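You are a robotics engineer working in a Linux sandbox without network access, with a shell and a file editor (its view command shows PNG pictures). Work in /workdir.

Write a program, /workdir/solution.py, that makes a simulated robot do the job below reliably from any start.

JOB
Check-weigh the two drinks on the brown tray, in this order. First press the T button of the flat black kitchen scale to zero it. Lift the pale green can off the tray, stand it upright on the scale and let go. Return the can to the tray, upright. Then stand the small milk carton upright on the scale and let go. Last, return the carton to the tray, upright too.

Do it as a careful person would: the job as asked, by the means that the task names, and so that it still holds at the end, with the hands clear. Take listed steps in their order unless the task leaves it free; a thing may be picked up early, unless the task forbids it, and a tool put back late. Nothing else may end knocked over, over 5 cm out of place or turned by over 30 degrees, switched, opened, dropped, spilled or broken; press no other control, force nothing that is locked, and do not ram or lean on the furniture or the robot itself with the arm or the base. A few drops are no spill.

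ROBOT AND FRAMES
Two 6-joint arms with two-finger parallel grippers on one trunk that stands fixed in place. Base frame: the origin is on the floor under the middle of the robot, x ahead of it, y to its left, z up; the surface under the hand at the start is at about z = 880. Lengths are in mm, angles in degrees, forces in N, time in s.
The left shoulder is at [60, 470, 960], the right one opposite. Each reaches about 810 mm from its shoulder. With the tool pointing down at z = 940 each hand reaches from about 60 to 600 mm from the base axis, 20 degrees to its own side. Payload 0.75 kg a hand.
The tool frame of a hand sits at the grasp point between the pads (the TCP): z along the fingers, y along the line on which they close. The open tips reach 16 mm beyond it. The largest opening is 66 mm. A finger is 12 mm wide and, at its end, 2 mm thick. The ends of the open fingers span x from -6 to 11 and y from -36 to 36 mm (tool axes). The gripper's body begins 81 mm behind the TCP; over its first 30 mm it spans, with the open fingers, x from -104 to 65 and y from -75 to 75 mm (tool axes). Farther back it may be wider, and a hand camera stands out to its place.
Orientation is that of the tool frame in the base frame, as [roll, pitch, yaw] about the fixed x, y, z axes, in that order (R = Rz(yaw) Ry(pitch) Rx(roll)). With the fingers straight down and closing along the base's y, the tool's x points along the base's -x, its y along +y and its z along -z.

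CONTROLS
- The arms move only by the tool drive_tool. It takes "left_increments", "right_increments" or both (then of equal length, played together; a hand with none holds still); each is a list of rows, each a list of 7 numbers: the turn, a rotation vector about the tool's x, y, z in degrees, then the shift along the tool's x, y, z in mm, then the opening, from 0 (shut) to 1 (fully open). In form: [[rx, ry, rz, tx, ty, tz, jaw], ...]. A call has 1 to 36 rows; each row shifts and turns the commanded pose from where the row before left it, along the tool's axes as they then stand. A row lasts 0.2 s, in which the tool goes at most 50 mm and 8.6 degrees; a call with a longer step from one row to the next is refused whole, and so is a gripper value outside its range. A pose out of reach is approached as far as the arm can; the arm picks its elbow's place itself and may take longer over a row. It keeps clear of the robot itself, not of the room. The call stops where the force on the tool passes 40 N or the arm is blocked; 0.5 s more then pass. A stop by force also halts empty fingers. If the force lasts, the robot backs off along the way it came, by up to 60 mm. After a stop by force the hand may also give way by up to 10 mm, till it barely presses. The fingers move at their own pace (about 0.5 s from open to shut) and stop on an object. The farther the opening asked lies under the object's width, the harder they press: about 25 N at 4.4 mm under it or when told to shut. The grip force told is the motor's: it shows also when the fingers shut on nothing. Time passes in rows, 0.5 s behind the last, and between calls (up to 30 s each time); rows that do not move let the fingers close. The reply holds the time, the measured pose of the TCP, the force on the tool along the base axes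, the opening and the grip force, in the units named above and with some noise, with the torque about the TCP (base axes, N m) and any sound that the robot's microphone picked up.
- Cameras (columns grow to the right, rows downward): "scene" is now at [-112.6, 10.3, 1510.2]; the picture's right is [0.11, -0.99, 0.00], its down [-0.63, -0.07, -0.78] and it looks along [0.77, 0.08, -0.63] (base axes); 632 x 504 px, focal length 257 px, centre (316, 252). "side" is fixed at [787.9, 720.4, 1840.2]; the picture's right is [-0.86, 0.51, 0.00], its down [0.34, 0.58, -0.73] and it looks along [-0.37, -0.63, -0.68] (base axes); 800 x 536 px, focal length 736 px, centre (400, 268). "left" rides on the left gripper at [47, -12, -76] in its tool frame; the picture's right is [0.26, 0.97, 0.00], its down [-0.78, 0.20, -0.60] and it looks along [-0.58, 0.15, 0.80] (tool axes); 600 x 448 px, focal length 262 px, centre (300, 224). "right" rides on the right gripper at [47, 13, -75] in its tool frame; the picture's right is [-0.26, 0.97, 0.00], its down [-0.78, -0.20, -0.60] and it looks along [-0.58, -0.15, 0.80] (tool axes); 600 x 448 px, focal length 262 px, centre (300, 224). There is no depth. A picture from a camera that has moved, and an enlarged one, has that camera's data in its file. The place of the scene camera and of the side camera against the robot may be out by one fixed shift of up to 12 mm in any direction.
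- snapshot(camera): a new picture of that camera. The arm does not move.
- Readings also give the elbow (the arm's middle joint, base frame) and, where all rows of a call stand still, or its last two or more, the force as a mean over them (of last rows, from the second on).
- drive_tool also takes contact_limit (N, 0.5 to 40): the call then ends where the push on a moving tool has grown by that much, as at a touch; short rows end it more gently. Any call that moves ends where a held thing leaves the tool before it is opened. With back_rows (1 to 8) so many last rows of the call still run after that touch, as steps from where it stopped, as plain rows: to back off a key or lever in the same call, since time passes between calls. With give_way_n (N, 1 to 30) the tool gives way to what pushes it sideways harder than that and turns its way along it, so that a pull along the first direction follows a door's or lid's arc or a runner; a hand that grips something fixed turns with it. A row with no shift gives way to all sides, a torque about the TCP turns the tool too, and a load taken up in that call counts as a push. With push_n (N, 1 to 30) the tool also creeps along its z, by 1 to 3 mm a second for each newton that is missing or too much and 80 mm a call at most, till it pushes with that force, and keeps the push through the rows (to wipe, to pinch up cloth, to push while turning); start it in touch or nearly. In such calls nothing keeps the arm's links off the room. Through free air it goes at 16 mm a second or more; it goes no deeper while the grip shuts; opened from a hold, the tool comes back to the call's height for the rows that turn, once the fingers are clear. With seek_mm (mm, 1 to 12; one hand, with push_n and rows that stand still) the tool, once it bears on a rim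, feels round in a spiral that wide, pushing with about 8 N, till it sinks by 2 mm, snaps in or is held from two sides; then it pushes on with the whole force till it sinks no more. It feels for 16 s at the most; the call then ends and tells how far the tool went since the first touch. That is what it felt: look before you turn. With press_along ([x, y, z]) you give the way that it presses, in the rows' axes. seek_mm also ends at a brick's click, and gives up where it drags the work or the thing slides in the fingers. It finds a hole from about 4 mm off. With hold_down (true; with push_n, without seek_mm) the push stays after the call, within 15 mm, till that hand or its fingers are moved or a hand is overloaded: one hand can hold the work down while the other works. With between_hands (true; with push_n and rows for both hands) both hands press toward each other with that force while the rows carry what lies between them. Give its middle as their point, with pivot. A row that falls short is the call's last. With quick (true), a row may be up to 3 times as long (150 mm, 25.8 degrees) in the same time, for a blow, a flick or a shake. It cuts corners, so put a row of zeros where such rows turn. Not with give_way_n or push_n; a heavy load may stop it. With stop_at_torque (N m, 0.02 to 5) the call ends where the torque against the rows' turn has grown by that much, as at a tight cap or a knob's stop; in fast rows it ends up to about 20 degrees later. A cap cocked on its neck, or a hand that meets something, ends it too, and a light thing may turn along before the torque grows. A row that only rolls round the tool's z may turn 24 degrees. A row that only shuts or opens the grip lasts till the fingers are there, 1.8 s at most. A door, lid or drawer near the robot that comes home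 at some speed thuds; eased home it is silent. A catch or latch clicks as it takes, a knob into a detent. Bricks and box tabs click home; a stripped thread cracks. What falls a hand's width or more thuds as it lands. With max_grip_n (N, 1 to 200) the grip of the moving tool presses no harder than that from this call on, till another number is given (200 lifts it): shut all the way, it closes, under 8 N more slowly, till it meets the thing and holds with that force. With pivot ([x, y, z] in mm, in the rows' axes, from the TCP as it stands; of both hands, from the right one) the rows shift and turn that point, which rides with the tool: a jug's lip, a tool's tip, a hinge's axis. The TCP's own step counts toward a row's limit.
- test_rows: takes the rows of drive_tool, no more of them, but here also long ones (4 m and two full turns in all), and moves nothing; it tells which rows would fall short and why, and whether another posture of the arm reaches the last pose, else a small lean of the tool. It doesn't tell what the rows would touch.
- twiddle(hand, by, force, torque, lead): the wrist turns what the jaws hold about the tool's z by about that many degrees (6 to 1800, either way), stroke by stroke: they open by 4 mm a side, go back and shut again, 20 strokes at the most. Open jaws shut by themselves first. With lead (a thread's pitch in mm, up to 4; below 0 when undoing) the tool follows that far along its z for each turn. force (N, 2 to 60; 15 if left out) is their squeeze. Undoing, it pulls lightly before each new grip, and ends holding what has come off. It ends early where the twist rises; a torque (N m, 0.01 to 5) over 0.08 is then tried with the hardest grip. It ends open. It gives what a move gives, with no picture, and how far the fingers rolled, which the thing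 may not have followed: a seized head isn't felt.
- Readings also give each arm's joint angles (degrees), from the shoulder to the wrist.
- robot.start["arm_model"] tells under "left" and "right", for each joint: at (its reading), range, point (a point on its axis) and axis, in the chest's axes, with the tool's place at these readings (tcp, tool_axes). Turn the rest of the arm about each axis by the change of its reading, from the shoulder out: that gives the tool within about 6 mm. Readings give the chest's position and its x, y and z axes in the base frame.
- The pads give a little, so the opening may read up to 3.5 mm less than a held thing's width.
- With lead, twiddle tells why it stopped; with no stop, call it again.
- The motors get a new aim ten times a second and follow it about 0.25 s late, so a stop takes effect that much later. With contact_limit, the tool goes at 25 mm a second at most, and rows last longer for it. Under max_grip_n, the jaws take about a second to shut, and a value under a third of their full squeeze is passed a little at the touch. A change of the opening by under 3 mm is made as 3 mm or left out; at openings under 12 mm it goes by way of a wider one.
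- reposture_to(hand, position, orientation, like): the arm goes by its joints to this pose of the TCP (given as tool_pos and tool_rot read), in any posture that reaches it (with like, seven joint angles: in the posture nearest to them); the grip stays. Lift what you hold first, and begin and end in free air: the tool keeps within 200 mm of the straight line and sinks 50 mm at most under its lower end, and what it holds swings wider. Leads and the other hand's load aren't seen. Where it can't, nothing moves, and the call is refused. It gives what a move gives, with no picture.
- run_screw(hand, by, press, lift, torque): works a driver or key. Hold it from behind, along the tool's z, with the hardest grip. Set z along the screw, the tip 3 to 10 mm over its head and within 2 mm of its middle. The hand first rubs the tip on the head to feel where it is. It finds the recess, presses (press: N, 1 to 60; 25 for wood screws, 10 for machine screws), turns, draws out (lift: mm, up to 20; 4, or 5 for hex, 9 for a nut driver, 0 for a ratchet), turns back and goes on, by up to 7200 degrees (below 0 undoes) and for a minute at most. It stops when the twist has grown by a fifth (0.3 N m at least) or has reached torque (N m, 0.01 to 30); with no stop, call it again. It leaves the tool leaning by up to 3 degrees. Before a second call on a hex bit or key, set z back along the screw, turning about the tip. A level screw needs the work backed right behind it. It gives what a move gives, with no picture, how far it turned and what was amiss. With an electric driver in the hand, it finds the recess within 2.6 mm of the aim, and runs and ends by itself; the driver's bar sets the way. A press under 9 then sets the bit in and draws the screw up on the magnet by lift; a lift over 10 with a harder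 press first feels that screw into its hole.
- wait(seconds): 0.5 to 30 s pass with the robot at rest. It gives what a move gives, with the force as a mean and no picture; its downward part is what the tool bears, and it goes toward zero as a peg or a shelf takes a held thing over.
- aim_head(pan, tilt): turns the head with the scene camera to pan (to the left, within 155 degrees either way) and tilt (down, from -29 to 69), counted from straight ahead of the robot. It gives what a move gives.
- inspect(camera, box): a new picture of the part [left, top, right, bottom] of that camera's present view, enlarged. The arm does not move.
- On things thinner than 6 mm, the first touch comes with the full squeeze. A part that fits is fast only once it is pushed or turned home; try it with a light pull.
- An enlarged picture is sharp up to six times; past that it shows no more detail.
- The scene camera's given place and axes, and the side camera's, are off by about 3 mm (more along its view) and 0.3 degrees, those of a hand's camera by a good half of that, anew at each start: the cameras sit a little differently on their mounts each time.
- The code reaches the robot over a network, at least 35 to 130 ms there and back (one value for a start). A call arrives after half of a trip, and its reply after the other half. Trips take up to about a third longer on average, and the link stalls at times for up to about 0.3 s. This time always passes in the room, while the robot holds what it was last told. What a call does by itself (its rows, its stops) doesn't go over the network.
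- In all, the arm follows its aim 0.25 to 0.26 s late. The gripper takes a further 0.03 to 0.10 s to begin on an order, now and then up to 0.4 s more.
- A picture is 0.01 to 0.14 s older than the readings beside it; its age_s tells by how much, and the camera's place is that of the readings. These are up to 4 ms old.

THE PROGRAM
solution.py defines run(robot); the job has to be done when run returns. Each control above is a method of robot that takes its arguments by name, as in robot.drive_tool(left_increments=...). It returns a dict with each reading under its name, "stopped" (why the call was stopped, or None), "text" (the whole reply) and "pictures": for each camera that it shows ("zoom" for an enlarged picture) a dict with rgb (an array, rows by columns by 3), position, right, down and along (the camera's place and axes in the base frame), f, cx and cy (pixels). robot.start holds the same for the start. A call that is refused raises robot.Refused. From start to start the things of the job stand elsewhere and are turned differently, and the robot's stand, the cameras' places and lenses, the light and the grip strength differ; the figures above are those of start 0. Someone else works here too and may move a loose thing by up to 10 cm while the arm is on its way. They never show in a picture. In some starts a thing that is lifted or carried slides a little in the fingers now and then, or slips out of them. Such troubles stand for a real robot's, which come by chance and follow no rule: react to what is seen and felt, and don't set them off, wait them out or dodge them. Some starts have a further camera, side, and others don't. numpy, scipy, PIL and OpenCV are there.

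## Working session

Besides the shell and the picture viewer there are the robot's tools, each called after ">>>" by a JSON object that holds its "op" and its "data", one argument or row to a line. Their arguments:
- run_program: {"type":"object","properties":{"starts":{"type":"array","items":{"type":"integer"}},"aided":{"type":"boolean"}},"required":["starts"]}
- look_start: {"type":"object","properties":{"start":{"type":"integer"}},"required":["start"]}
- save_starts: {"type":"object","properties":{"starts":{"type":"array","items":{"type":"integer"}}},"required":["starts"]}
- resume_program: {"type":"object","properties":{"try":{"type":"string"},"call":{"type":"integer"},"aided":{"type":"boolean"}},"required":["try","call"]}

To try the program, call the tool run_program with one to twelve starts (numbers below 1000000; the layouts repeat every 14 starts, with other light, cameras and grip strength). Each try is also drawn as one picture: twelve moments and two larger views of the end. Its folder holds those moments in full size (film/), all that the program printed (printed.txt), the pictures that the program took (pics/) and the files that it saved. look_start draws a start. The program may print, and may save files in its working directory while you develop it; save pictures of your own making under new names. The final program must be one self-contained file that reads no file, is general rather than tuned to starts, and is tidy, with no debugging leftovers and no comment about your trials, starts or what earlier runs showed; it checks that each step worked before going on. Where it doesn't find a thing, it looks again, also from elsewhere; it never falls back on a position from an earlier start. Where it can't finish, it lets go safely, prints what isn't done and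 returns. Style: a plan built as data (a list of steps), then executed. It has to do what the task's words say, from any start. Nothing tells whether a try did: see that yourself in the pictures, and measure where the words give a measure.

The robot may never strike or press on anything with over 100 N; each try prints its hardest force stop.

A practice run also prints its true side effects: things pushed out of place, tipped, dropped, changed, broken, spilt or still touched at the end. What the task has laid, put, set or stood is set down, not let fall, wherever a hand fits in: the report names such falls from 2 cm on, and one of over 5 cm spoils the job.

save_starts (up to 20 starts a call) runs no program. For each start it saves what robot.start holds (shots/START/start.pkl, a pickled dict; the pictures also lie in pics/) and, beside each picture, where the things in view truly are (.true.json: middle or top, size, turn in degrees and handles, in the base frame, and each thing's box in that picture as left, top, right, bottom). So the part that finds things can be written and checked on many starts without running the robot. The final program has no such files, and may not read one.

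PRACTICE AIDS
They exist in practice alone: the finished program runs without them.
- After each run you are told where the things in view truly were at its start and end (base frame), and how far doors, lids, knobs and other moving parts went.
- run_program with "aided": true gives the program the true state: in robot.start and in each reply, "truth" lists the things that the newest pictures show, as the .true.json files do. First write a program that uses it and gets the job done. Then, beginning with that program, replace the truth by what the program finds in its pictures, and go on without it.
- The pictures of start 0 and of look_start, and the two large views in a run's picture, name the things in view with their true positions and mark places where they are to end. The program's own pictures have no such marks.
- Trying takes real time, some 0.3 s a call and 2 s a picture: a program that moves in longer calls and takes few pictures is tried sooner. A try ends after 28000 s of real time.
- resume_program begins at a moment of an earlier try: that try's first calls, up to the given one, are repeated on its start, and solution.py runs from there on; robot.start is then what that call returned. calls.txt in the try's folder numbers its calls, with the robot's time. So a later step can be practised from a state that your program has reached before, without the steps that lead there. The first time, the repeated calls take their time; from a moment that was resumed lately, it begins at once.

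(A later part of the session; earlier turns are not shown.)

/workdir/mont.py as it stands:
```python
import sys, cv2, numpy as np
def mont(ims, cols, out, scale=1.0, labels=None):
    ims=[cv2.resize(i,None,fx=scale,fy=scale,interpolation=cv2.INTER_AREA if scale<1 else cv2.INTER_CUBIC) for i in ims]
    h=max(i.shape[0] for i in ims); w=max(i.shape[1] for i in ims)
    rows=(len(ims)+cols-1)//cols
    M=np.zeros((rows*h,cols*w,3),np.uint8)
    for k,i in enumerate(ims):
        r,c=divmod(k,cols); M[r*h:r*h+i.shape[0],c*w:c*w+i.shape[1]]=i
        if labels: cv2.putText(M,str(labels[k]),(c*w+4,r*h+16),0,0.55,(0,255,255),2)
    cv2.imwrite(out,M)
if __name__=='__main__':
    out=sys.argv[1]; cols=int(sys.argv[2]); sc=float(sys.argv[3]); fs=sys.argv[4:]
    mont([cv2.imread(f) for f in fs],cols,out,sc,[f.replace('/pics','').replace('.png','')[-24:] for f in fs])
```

View /workdir/v/a.png

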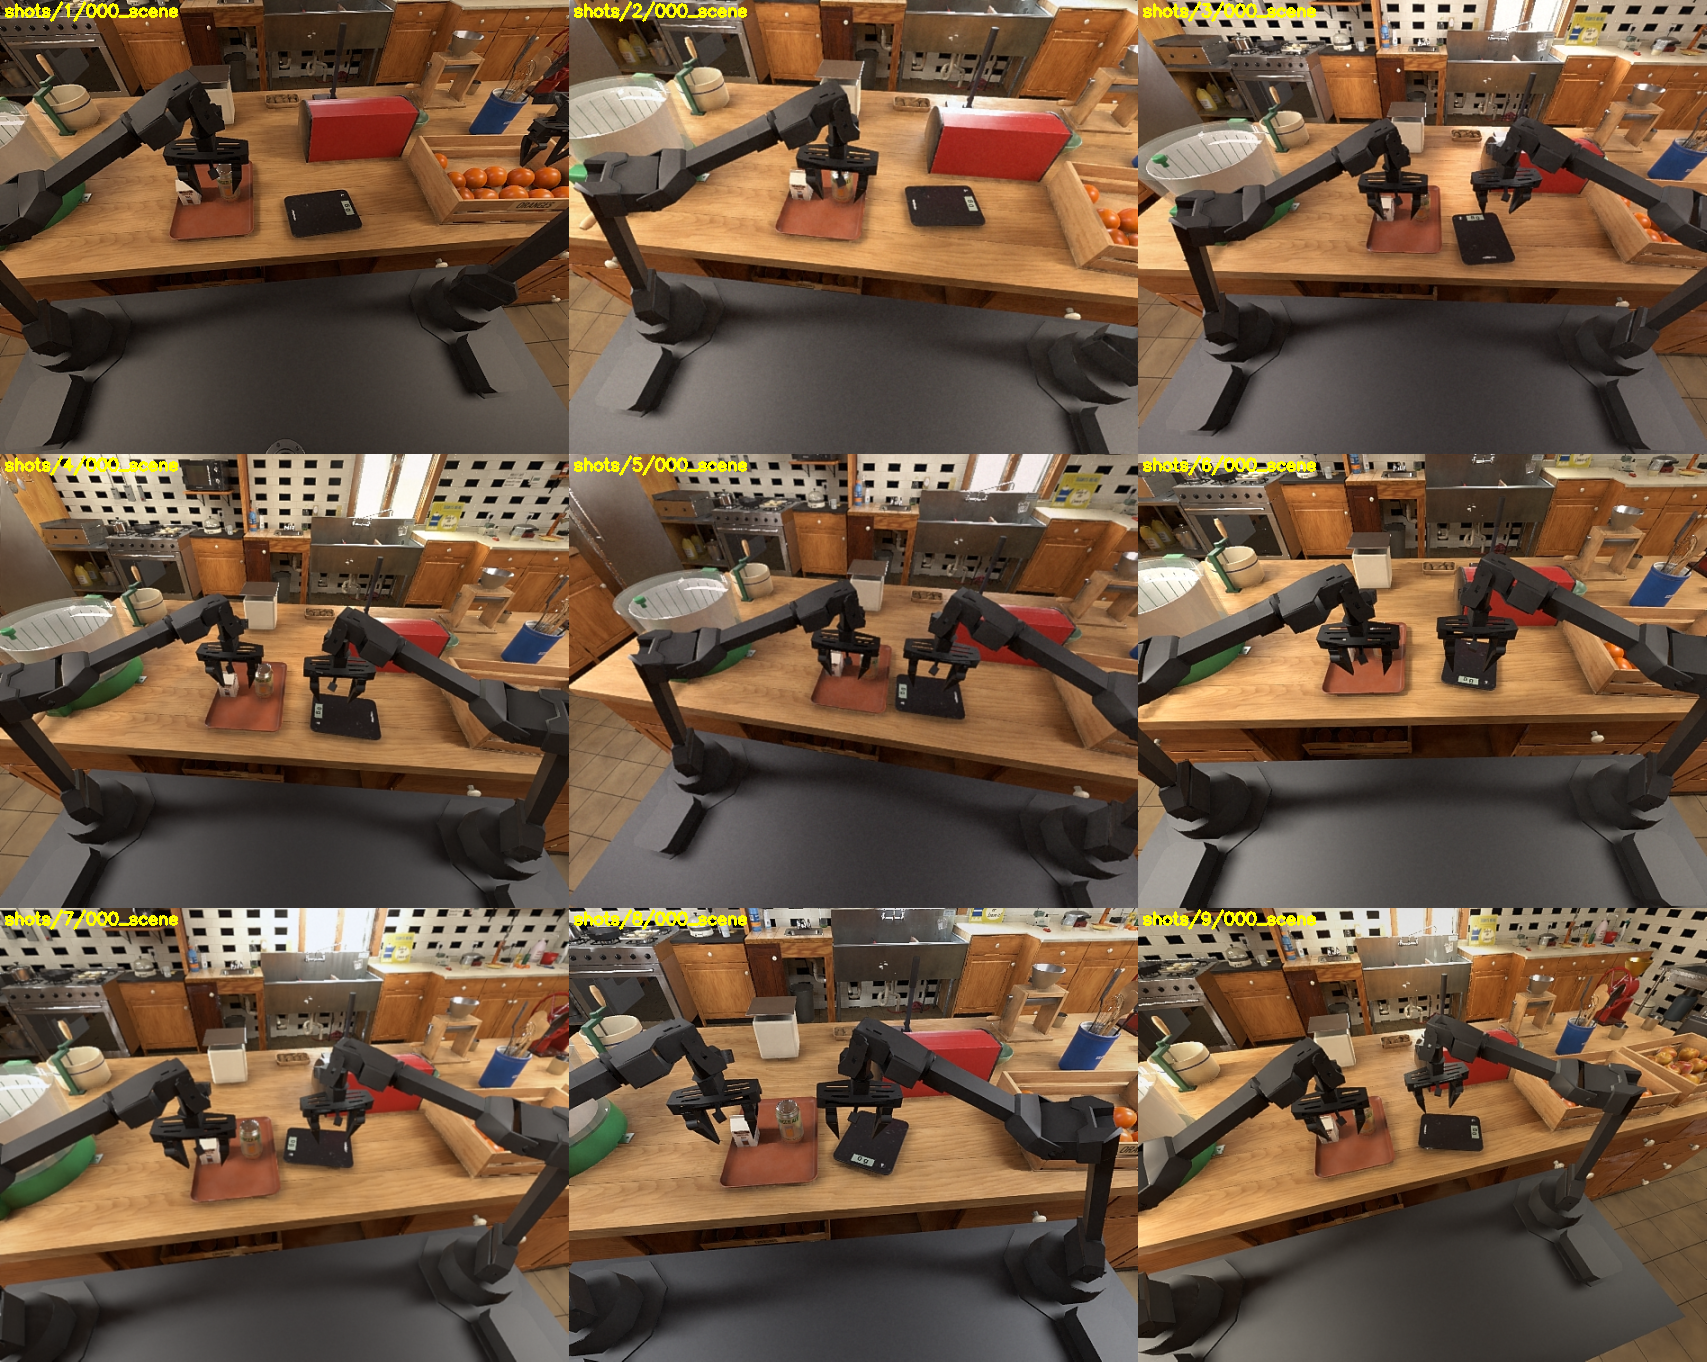

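View /workdir/v/b.png

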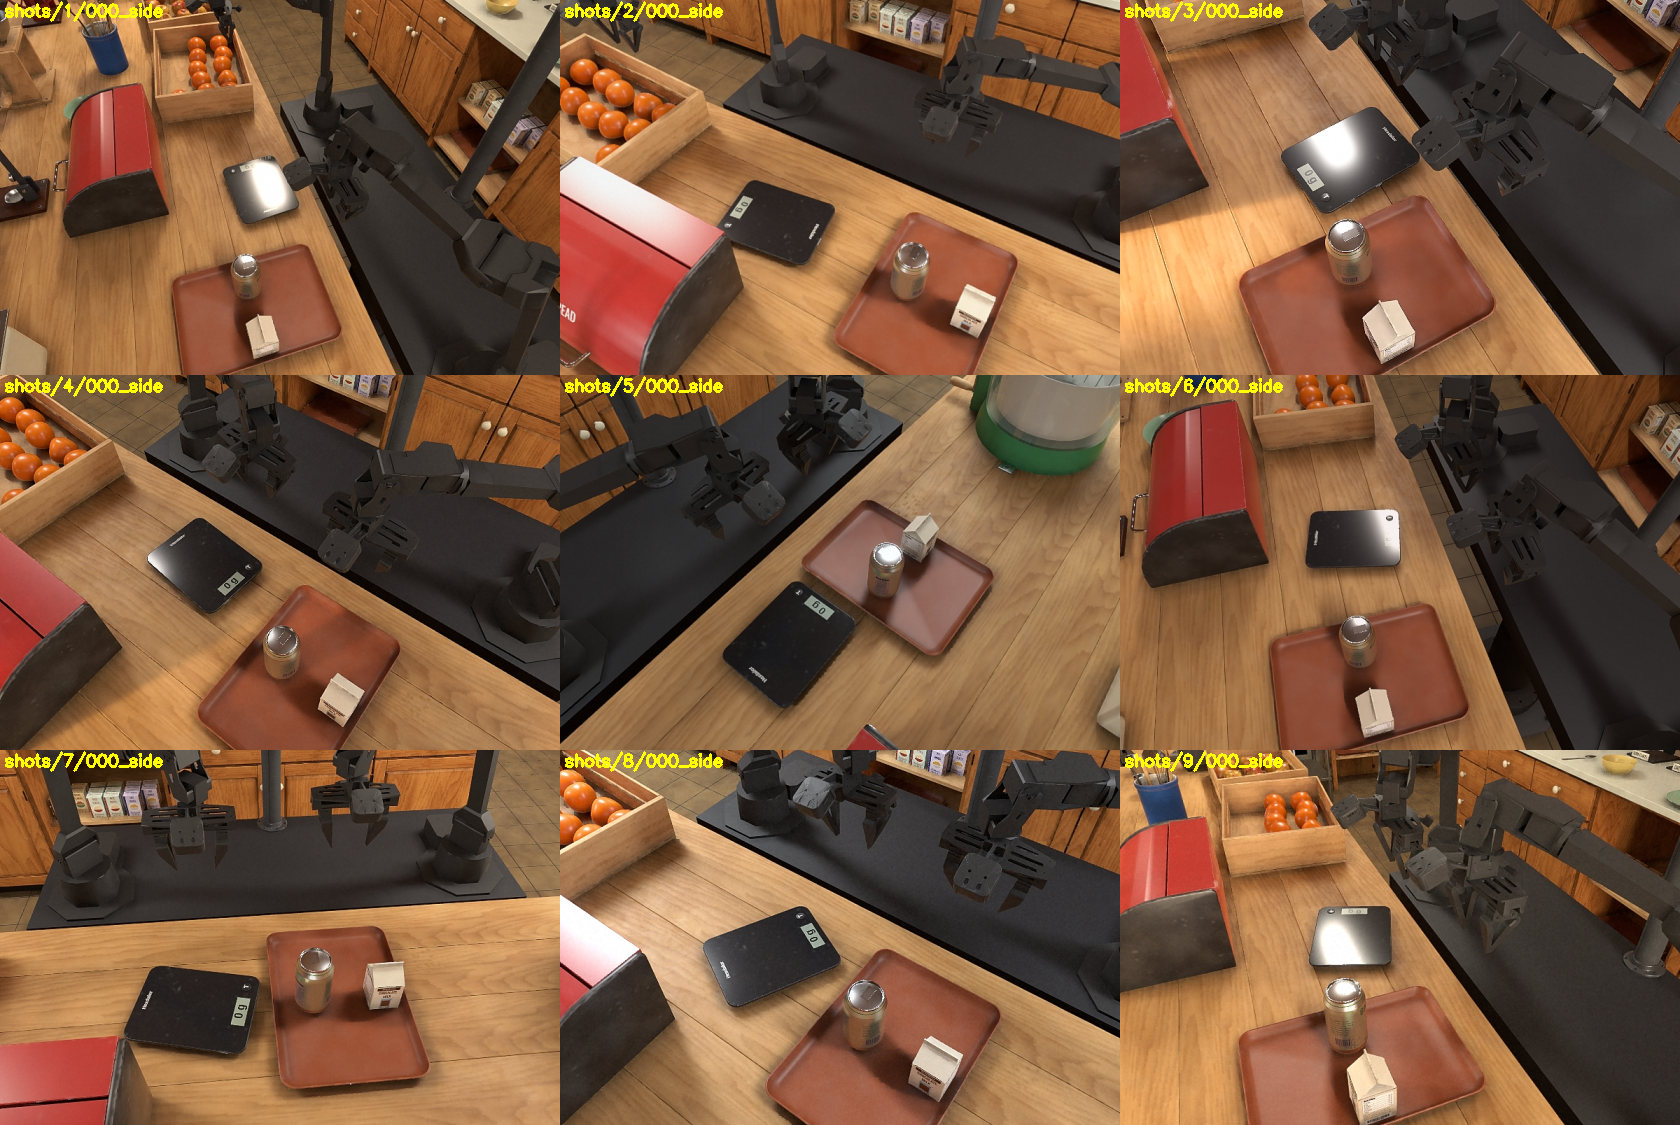

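View /workdir/v/c.png

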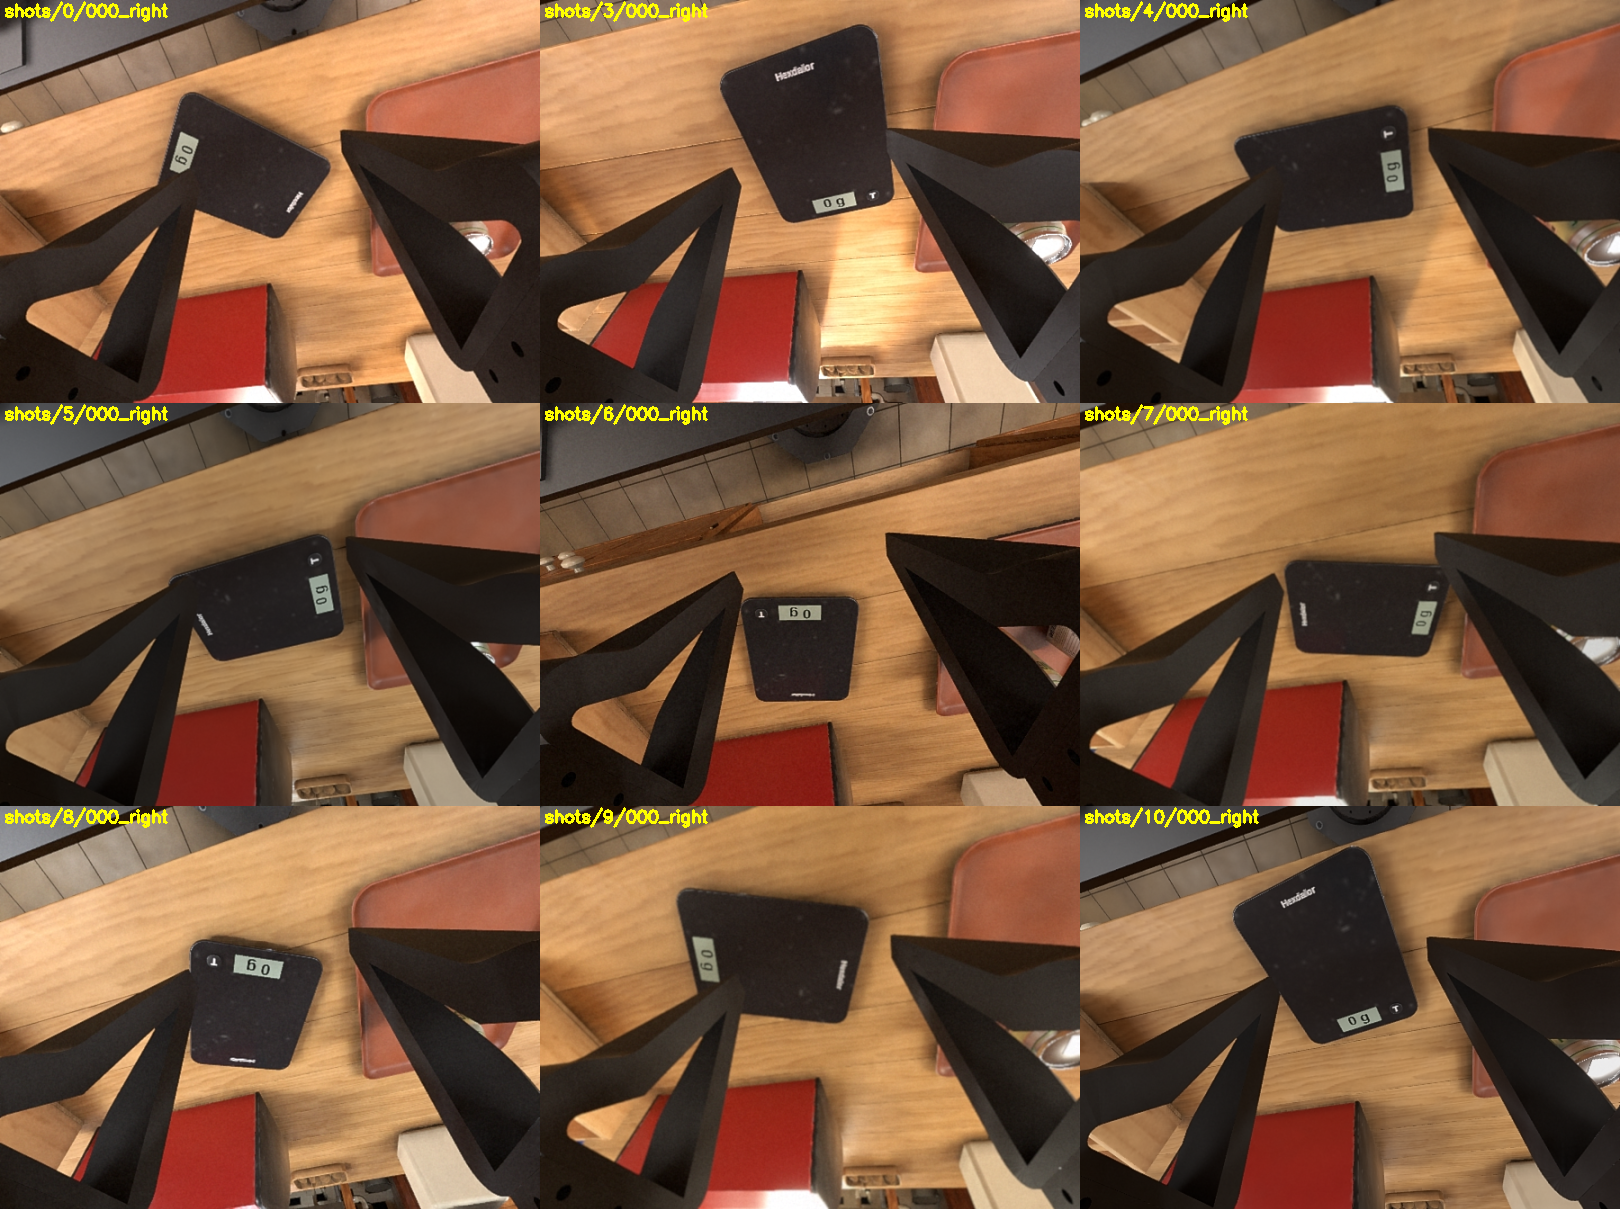

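```bash
cd /workdir; mkdir -p dev; cat > dev/base.py <<'E'
import math, pickle
import numpy as np
import cv2
from scipy.spatial.transform import Rotation as Rot
np.set_printoptions(precision=1, suppress=True, linewidth=200)
SH={'left':np.array([60.,470,960]),'right':np.array([60.,-470,960])}
def rpy(r): return Rot.from_euler('xyz',r,degrees=True).as_matrix()
def aim(az,tilt):
    a,t=math.radians(az),math.radians(tilt)
    z=np.array([math.cos(a)*math.sin(t),math.sin(a)*math.sin(t),-math.cos(t)])
    y=np.array([-math.sin(a),math.cos(a),0])
    return np.column_stack([np.cross(y,z),y,z])
def proj(pic,P):
    d=np.asarray(P,float)-pic['position']
    z=d@pic['along']
    return np.stack([pic['cx']+pic['f']*(d@pic['right'])/z,pic['cy']+pic['f']*(d@pic['down'])/z],-1)
class Dev:
    def __init__(s,robot):
        s.r=robot; s.last=robot.start; s.log=[]
        s.cmd={h:s.pose(h) for h in SH}; s.jaw={h:1.0 for h in SH}
        s.truth={}
        s.note(robot.start,'start')
    def note(s,r,tag):
        for t in r.get('truth') or []: s.truth[t['name']]=t
        s.log.append((tag,{k:v for k,v in r.items() if k not in('scene','left','right','side','zoom')}))
        if 'left_tool_pos' in r: s.last=r
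        return r
    def pose(s,h): return np.array(s.last[h+'_tool_pos'],float),rpy(s.last[h+'_tool_rot'])
    def rows(s,h,p,R,jaw,step=25,turn=5,n=None):
        p0,R0=s.cmd[h]
        rv=Rot.from_matrix(R0.T@R).as_rotvec(degrees=True)
        if n is None: n=int(max(1,math.ceil(np.linalg.norm(p-p0)/step),math.ceil(np.linalg.norm(rv)/turn)))
        out=[]; Rk=R0; dR=Rot.from_rotvec(rv/n,degrees=True).as_matrix()
        for k in range(n):
            out.append([*map(float,rv/n),*map(float,Rk.T@((p-p0)/n)),float(jaw)]); Rk=Rk@dR
        return out
    def move(s,h,p=None,R=None,jaw=None,step=25,turn=5,still=0,tag='',**kw):
        p=s.cmd[h][0] if p is None else np.array(p,float); R=s.cmd[h][1] if R is None else R
        jaw=s.jaw[h] if jaw is None else jaw
        rows=s.rows(h,p,R,jaw,step,turn)+[[0,0,0,0,0,0,float(jaw)]]*still
        while rows:
            r=s.note(s.r.drive_tool(**{h+'_increments':rows[:36]},**kw),tag); rows=rows[36:]
            if r['stopped']: break
        s.cmd[h]=(p,R); s.jaw[h]=jaw
        q,Q=s.pose(h)
        print(f"{tag:10s} t={r['time']:.1f} cmd",p,'err',q-p,'rot',Rot.from_matrix(Q@R.T).as_rotvec(degrees=True),'F',r[h+'_ft_force'],'w',r[h+'_gripper_width'],r[h+'_finger_force'],r['stopped'],[l for l in r['text'].split('\n') if 'ound' in l])
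        return r
    def snap(s,c): return s.note(s.r.snapshot(camera=c),'snap')['pictures'][c]
    def zoom(s,c,P,half):
        pic=s.r.start['pictures'][c]; u=proj(pic,P); H,W=pic['rgb'].shape[:2]
        h=half*pic['f']/((np.array(P)-pic['position'])@pic['along'])
        box=[int(max(0,u[0]-h*1.25)),int(max(0,u[1]-h)),int(min(W,u[0]+h*1.25)),int(min(H,u[1]+h))]
        return s.note(s.r.inspect(camera=c,box=box),'zoom')['pictures']['zoom']
    def save(s): pickle.dump(s.log,open('log.pkl','wb'))
E
cat > dev/e1.py <<'E'
def run(robot):
    d=Dev(robot)
    T=dict(d.truth); print(T.keys())
    can=np.array(T['empty soda can']['centre']); car=np.array(T['chocolate milk carton']['centre'])
    r=d.move('left',[190,340,1120],aim(0,0),tag='parkL'); print(r['text']); print(r.keys(), r['pictures'].keys())
    d.move('left',tag='zero'); d.move('left',tag='zero')
    d.move('right',[190,-340,1120],aim(0,0),tag='parkR')
    d.snap('scene')
    z=d.zoom('scene',[450,0,900],330); print({k:(v if k!='rgb' else v.shape) for k,v in z.items()})
    for P in (can,car,T['kitchen scale']['centre']):
        z=d.zoom('scene',P,130); print({k:(v if k!='rgb' else v.shape) for k,v in z.items()})
        d.zoom('side',P,90)
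    top=can+[0,0,61]
    az=math.degrees(math.atan2(*(top-SH['left'])[1::-1]))
    R=aim(az,55)
    d.move('left',top-R[:,2]*120+[0,0,30],R,tag='pre')
    d.snap('left')
    for k in range(3):
        q,Q=d.pose('left'); want=top-R[:,2]*70+[0,0,5]
        d.move('left',d.cmd['left'][0]+want-q,tag='corr'); print('   miss',d.pose('left')[0]-want)
    d.snap('left'); d.zoom('side',top-R[:,2]*50,110); d.zoom('scene',top-R[:,2]*50,130)
    for dv in ([0,0,2],[0,0,2],[0,0,2],[0,0,-2],[0,0,-2],[0,0,-2],[0,0,-2],[0,0,-2],[2,2,0],[2,2,0],[-2,-2,0],[-2,-2,0],[-2,-2,0],[-2,2,0],[-2,2,0],[2,-2,0],[2,-2,0]):
        q0=d.pose('left')[0]
        d.move('left',d.cmd['left'][0]+dv,tag=str(dv)); print('   went',d.pose('left')[0]-q0)
    d.move('left',jaw=0,still=3,tag='shut'); d.snap('left'); d.zoom('side',top-R[:,2]*90,90)
    d.save()
E
cat dev/base.py dev/e1.py > solution.py
```

```text
(no output)
```

>>> {"op": "run_program", "data": {
  "starts": [0],
  "aided": true
}}

```text
start 0: the program ran to its end; ended at 28 s after 40 calls; force stops 0; side effects: none; picture: runs/002_start0/film.png
truly, at the start (base frame, mm): kitchen scale tare button middle [359.0, -286.0, 899.0], slid to -0.0 (shut 0.0, open 2.0); empty soda can middle [480.0, 70.0, 945.0], turned -90.0 degrees; kitchen scale middle [375.0, -185.0, 889.0], turned -42.0 degrees; mess tray middle [480.0, 120.0, 890.0], turned 0.0 degrees; chocolate milk carton middle [480.0, 200.0, 933.0], turned -90.0 degrees
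truly, at the end (base frame, mm): kitchen scale tare button middle [359.0, -286.0, 899.0], slid to -0.0 (shut 0.0, open 2.0); empty soda can middle [480.0, 70.0, 945.0], turned -90.0 degrees; kitchen scale middle [375.0, -185.0, 889.0], turned -42.0 degrees; mess tray middle [480.0, 120.0, 890.0], turned 0.0 degrees; chocolate milk carton middle [480.0, 200.0, 933.0], turned -90.0 degrees; orange middle [366.0, -659.0, 921.0], turned -101.0 degrees
truly, parts that move: kitchen scale tare button slides from 0 (shut) to 2 (open) mm: -0 at the start, -0 to -0 on the way, -0 at the end
40.4  107.2 1052. ] err [-0.8  1.2 -1.7] rot [-0.1  0.3 -0. ] F [-4.8, 4.6, -4.1] w 66.0 0.0 None []
   went [-0.7  0.4 -1.1]
[0, 0, 2]  t=15.9 cmd [ 440.4  107.2 1054. ] err [-1.1  1.4 -4.1] rot [ 0.1  0.6 -0. ] F [-6.2, 5.9, -6.0] w 66.0 0.1 None []
   went [-0.3  0.2 -0.4]
[0, 0, -2] t=16.7 cmd [ 440.4  107.2 1052. ] err [-1.1  1.3 -1.8] rot [ 0.1  0.6 -0.1] F [-2.6, 1.5, -0.4] w 66.0 0.0 None []
   went [ 0.  -0.1  0.3]
[0, 0, -2] t=17.4 cmd [ 440.4  107.2 1050. ] err [-1.   1.3  0.6] rot [-0.   0.4 -0. ] F [0.2, 0.7, 2.1] w 66.0 0.1 None []
   went [0.1 0.  0.4]
[0, 0, -2] t=18.2 cmd [ 440.4  107.2 1048. ] err [-0.4  0.7  3.3] rot [-0.1  0.3 -0. ] F [1.1, 0.0, 4.6] w 66.0 0.1 None []
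   went [ 0.6 -0.6  0.7]
[0, 0, -2] t=19.0 cmd [ 440.4  107.2 1046. ] err [-0.5  0.9  4.3] rot [-0.2  0.1  0.1] F [2.2, -1.9, 6.5] w 66.0 0.0 None []
   went [-0.1  0.2 -1. ]
[0, 0, -2] t=19.7 cmd [ 440.4  107.2 1044. ] err [-0.7  0.8  5.8] rot [-0.3  0.1 -0. ] F [1.1, -1.5, 5.1] w 66.0 0.0 None []
   went [-0.2 -0.1 -0.5]
[2, 2, 0]  t=20.5 cmd [ 442.4  109.2 1044. ] err [-2.7 -1.1  5.5] rot [-0.5  0.  -0.3] F [1.4, -2.9, 6.8] w 66.0 0.0 None []
   went [ 0.   0.1 -0.3]
[2, 2, 0]  t=21.2 cmd [ 444.4  111.2 1044. ] err [-2.5 -0.9  5.4] rot [-0.4 -0.  -0.2] F [-2.5, 0.6, 2.8] w 66.0 0.2 None []
   went [ 2.2  2.2 -0.1]
[-2, -2, 0] t=22.0 cmd [ 442.4  109.2 1044. ] err [-0.2  1.4  4.9] rot [-0.4 -0.  -0. ] F [-0.3, 1.4, 4.1] w 66.0 0.1 None []
   went [ 0.3  0.3 -0.5]
[-2, -2, 0] t=22.7 cmd [ 440.4  107.2 1044. ] err [-0.5  1.2  4.8] rot [-0.3  0.   0.1] F [-1.0, 3.6, 1.6] w 66.0 0.0 None []
   went [-2.3 -2.2 -0.1]
[-2, -2, 0] t=23.5 cmd [ 438.4  105.2 1044. ] err [-0.2  1.3  4.7] rot [-0.3  0.   0.1] F [-0.9, 3.8, 1.9] w 66.0 0.2 None []
   went [-1.7 -1.9 -0.1]
[-2, 2, 0] t=24.2 cmd [ 436.4  107.2 1044. ] err [ 0.9 -0.4  2.8] rot [-0.1  0.2 -0. ] F [3.3, -5.0, 5.4] w 66.0 0.0 None []
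   went [-0.9  0.3 -1.9]
[-2, 2, 0] t=25.0 cmd [ 434.4  109.2 1044. ] err [ 1.1 -0.5 -3. ] rot [ 0.3  0.7 -0. ] F [7.5, -7.0, 4.0] w 66.0 0.0 None []
   went [-1.8  1.9 -5.8]
[2, -2, 0] t=25.8 cmd [ 436.4  107.2 1044. ] err [-0.9  1.5 -3.1] rot [ 0.3  0.7 -0. ] F [0.5, 2.3, -0.7] w 66.0 0.0 None []
   went [ 0.   0.  -0.1]
[2, -2, 0] t=26.5 cmd [ 438.4  105.2 1044. ] err [-2.1  2.4  0.1] rot [ 0.   0.4 -0. ] F [-7.3, 6.9, -2.9] w 66.0 0.1 None []
   went [ 0.8 -1.1  3.2]
shut       t=28.2 cmd [ 438.4  105.2 1044. ] err [-1.6  2.5  0.5] rot [0.  0.4 0.2] F [-6.0, 6.3, -0.5] w 0.0 19.9 None []
```

```bash
cd /workdir/runs/002_start0; ls . pics film; head -70 printed.txt | cut -c1-420; head -8 calls.txt | cut -c1-200
```

```text
.:
calls.txt
film
film.png
log.pkl
pics
printed.txt
solution.py

film:
00_0s.png
01_7s.png
02_7s.png
03_7s.png
04_7s.png
05_13s.png
06_13s.png
07_18s.png
08_18s.png
09_23s.png
10_23s.png
11_28s.png

pics:
000_left.json
000_left.png
000_right.json
000_right.png
000_scene.json
000_scene.png
000_side.json
000_side.png
006_scene.json
006_scene.png
007_zoom.json
007_zoom.png
008_zoom.json
008_zoom.png
009_zoom.json
009_zoom.png
010_zoom.json
010_zoom.png
011_zoom.json
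011_zoom.png
012_zoom.json
012_zoom.png
013_zoom.json
013_zoom.png
015_left.json
015_left.png
020_left.json
020_left.png
021_zoom.json
021_zoom.png
022_zoom.json
022_zoom.png
043_left.json
043_left.png
044_zoom.json
044_zoom.png
dict_keys(['kitchen scale tare button', 'empty soda can', 'kitchen scale', 'mess tray', 'chocolate milk carton'])
parkL      t=2.9 cmd [ 190.  340. 1120.] err [ 1.5 -2.   0.7] rot [-0.2  0.1 -0.1] F [6.3, -9.2, 6.2] w 66.0 0.1 None []
time: 2.9
left_tool_pos: [191.5, 338.0, 1120.7]
left_tool_rot: [-179.8, -0.1, 179.9]
left_ft_force: [6.3, -9.2, 6.2]
left_torque: [-0.21, -0.39, 0.04]
left_gripper_width: 66.0
left_finger_force: 0.1
left_joint angles: [45.0, -31.3, 0.0, 107.1, 0.2, 104.1, 44.9]
left_elbow: [-14.0, 543.9, 1247.0]
right_tool_pos: [269.2, -108.1, 1121.1]
right_tool_rot: [-179.5, -0.4, -179.9]
right_ft_force: [-2.1, -4.3, -5.0]
right_torque: [0.15, -0.16, -0.05]
right_gripper_width: 66.0
right_finger_force: 0.1
right_joint angles: [59.9, 14.5, 0.0, 59.1, 0.2, 107.2, 59.9]
right_elbow: [126.0, -355.0, 1236.0]
left joints allow a turn about the tool's z of: [220.0, -130.0]
chest position: [-0.0, 0.1, 960.0]
chest axes: [[1.0, 0.0, 0.0], [0.0, 1.0, 0.0], [0.0, 0.0, 1.0]]
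head pan, tilt: [6.2, 39.0]
dict_keys(['stopped', 'text', 'time', 'left_tool_pos', 'left_tool_rot', 'left_ft_force', 'left_torque', 'left_gripper_width', 'left_finger_force', 'left_joint angles', 'left_elbow', 'right_tool_pos', 'right_tool_rot', 'right_ft_force', 'right_torque', 'right_gripper_width', 'right_finger_force', 'right_joint angles', 'right_elbow', "left joints allow a turn about the tool's z of", 'chest position', 'chest axes', 'hea
zero       t=3.6 cmd [ 190.  340. 1120.] err [ 0.9 -1.2  0.1] rot [-0.2  0.2 -0.1] F [6.3, -8.9, 8.0] w 66.0 0.0 None []
zero       t=4.4 cmd [ 190.  340. 1120.] err [ 0.8 -1.1  0. ] rot [-0.2  0.2 -0.1] F [6.0, -8.0, 7.0] w 66.0 0.1 None []
parkR      t=6.9 cmd [ 190. -340. 1120.] err [ 1.2  3.4 -0.5] rot [ 0.5 -0.3  0. ] F [5.1, 7.9, 7.2] w 66.0 0.1 None []
{'position': array([-112.6,   10.3, 1510.2]), 'right': array([ 0.1, -1. ,  0. ]), 'down': array([-0.6, -0.1, -0.8]), 'along': array([ 0.8,  0.1, -0.6]), 'f': 622.0, 'cx': 263.9, 'cy': 159.9, 'age_s': 0.023, 'rgb': (504, 632, 3)}
{'position': array([-112.6,   10.3, 1510.2]), 'right': array([ 0.1, -1. ,  0. ]), 'down': array([-0.6, -0.1, -0.8]), 'along': array([ 0.8,  0.1, -0.6]), 'f': 1590.6, 'cx': 309.8, 'cy': 131.2, 'age_s': 0.04, 'rgb': (504, 632, 3)}
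{'position': array([-112.6,   10.3, 1510.2]), 'right': array([ 0.1, -1. ,  0. ]), 'down': array([-0.6, -0.1, -0.8]), 'along': array([ 0.8,  0.1, -0.6]), 'f': 1637.7, 'cx': 561.6, 'cy': 127.6, 'age_s': 0.05, 'rgb': (504, 632, 3)}
{'position': array([-112.6,   10.3, 1510.2]), 'right': array([ 0.1, -1. ,  0. ]), 'down': array([-0.6, -0.1, -0.8]), 'along': array([ 0.8,  0.1, -0.6]), 'f': 1453.7, 'cx': -156.9, 'cy': -113.3, 'age_s': 0.027, 'rgb': (504, 632, 3)}
pre        t=10.7 cmd [ 408.8  137.8 1104.8] err [-5.   3.6  2.1] rot [-0.1  0.3 -0.4] F [-9.6, 8.6, -3.8] w 66.0 0.0 None []
corr       t=11.9 cmd [ 443.5  105.9 1049.1] err [-3.9  3.5  2.6] rot [-0.3  0.3 -0.1] F [-8.8, 9.5, -1.8] w 66.0 0.1 None []
   miss [ 1.1 -0.1  0.5]
corr       t=12.7 cmd [ 442.4  106.1 1048.5] err [-1.9  2.3  3.2] rot [-0.4  0.1 -0.2] F [-4.0, 6.0, 0.4] w 66.0 0.0 None []
   miss [ 2.  -1.1  0.5]
corr       t=13.5 cmd [ 440.4  107.2 1048. ] err [-0.1  0.8  3.7] rot [-0.5  0.  -0.1] F [2.4, -0.6, 3.8] w 66.0 0.1 None []
   miss [ 1.8 -1.5  0.5]
[0, 0, 2]  t=14.4 cmd [ 440.4  107.2 1050. ] err [-0.1  0.8  1.4] rot [-0.3  0.  -0. ] F [-1.8, 4.0, -1.5] w 66.0 0.0 None []
   went [ 0.   0.  -0.3]
[0, 0, 2]  t=15.2 cmd [ 440.4  107.2 1052. ] err [-0.8  1.2 -1.7] rot [-0.1  0.3 -0. ] F [-4.8, 4.6, -4.1] w 66.0 0.0 None []
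   went [-0.7  0.4 -1.1]
[0, 0, 2]  t=15.9 cmd [ 440.4  107.2 1054. ] err [-1.1  1.4 -4.1] rot [ 0.1  0.6 -0. ] F [-6.2, 5.9, -6.0] w 66.0 0.1 None []
   went [-0.3  0.2 -0.4]
[0, 0, -2] t=16.7 cmd [ 440.4  107.2 1052. ] err [-1.1  1.3 -1.8] rot [ 0.1  0.6 -0.1] F [-2.6, 1.5, -0.4] w 66.0 0.0 None []
   went [ 0.  -0.1  0.3]
[0, 0, -2] t=17.4 cmd [ 440.4  107.2 1050. ] err [-1.   1.3  0.6] rot [-0.   0.4 -0. ] F [0.2, 0.7, 2.1] w 66.0 0.1 None []
   went [0.1 0.  0.4]
[0, 0, -2] t=18.2 cmd [ 440.4  107.2 1048. ] err [-0.4  0.7  3.3] rot [-0.1  0.3 -0. ] F [1.1, 0.0, 4.6] w 66.0 0.1 None []
   went [ 0.6 -0.6  0.7]
[0, 0, -2] t=19.0 cmd [ 440.4  107.2 1046. ] err [-0.5  0.9  4.3] rot [-0.2  0.1  0.1] F [2.2, -1.9, 6.5] w 66.0 0.0 None []
   went [-0.1  0.2 -1. ]
[0, 0, -2] t=19.7 cmd [ 440.4  107.2 1044. ] err [-0.7  0.8  5.8] rot [-0.3  0.1 -0. ] F [1.1, -1.5, 5.1] w 66.0 0.0 None []
   went [-0.2 -0.1 -0.5]
[2, 2, 0]  t=20.5 cmd [ 442.4  109.2 1044. ] err [-2.7 -1.1  5.5] rot [-0.5  0.  -0.3] F [1.4, -2.9, 6.8] w 66.0 0.0 None []
   went [ 0.   0.1 -0.3]
[2, 2, 0]  t=21.2 cmd [ 444.4  111.2 1044. ] err [-2.5 -0.9  5.4] rot [-0.4 -0.  -0.2] F [-2.5, 0.6, 2.8] w 66.0 0.2 None []
   went [ 2.2  2.2 -0.1]
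[-2, -2, 0] t=22.0 cmd [ 442.4  109.2 1044. ] err [-0.2  1.4  4.9] rot [-0.4 -0.  -0. ] F [-0.3, 1.4, 4.1] w 66.0 0.1 None []
   went [ 0.3  0.3 -0.5]
[-2, -2, 0] t=22.7 cmd [ 440.4  107.2 1044. ] err [-0.5  1.2  4.8] rot [-0.3  0.   0.1] F [-1.0, 3.6, 1.6] w 66.0 0.0 None []
   went [-2.3 -2.2 -0.1]
[-2, -2, 0] t=23.5 cmd [ 438.4  105.2 1044. ] err [-0.2  1.3  4.7] rot [-0.3  0.   0.1] F [-0.9, 3.8, 1.9] w 66.0 0.2 None []
   went [-1.7 -1.9 -0.1]
[-2, 2, 0] t=24.2 cmd [ 436.4  107.2 1044. ] err [ 0.9 -0.4  2.8] rot [-0.1  0.2 -0. ] F [3.3, -5.0, 5.4] w 66.0 0.0 None []
   went [-0.9  0.3 -1.9]
[-2, 2, 0] t=25.0 cmd [ 434.4  109.2 1044. ] err [ 1.1 -0.5 -3. ] rot [ 0.3  0.7 -0. ] F [7.5, -7.0, 4.0] w 66.0 0.0 None []
   went [-1.8  1.9 -5.8]
[2, -2, 0] t=25.8 cmd [ 436.4  107.2 1044. ] err [-0.9  1.5 -3.1] rot [ 0.3  0.7 -0. ] F [0.5, 2.3, -0.7] w 66.0 0.0 None []
   went [ 0.   0.  -0.1]
1 2.9 s drive_tool
2 3.6 s drive_tool
3 4.4 s drive_tool
4 6.9 s drive_tool
5 7.0 s snapshot
6 7.0 s inspect
7 7.1 s inspect
8 7.1 s inspect
```

```bash
cd /workdir/runs/002_start0/pics; python3 ../../../mont.py ../../../v/a.png 3 0.9 007_zoom.png 008_zoom.png 009_zoom.png 010_zoom.png 011_zoom.png 012_zoom.png;  python3 ../../../mont.py ../../../v/b.png 3 0.85 015_left.png 020_left.png 021_zoom.png 022_zoom.png 043_left.png 044_zoom.png
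```

```text
(no output)
```

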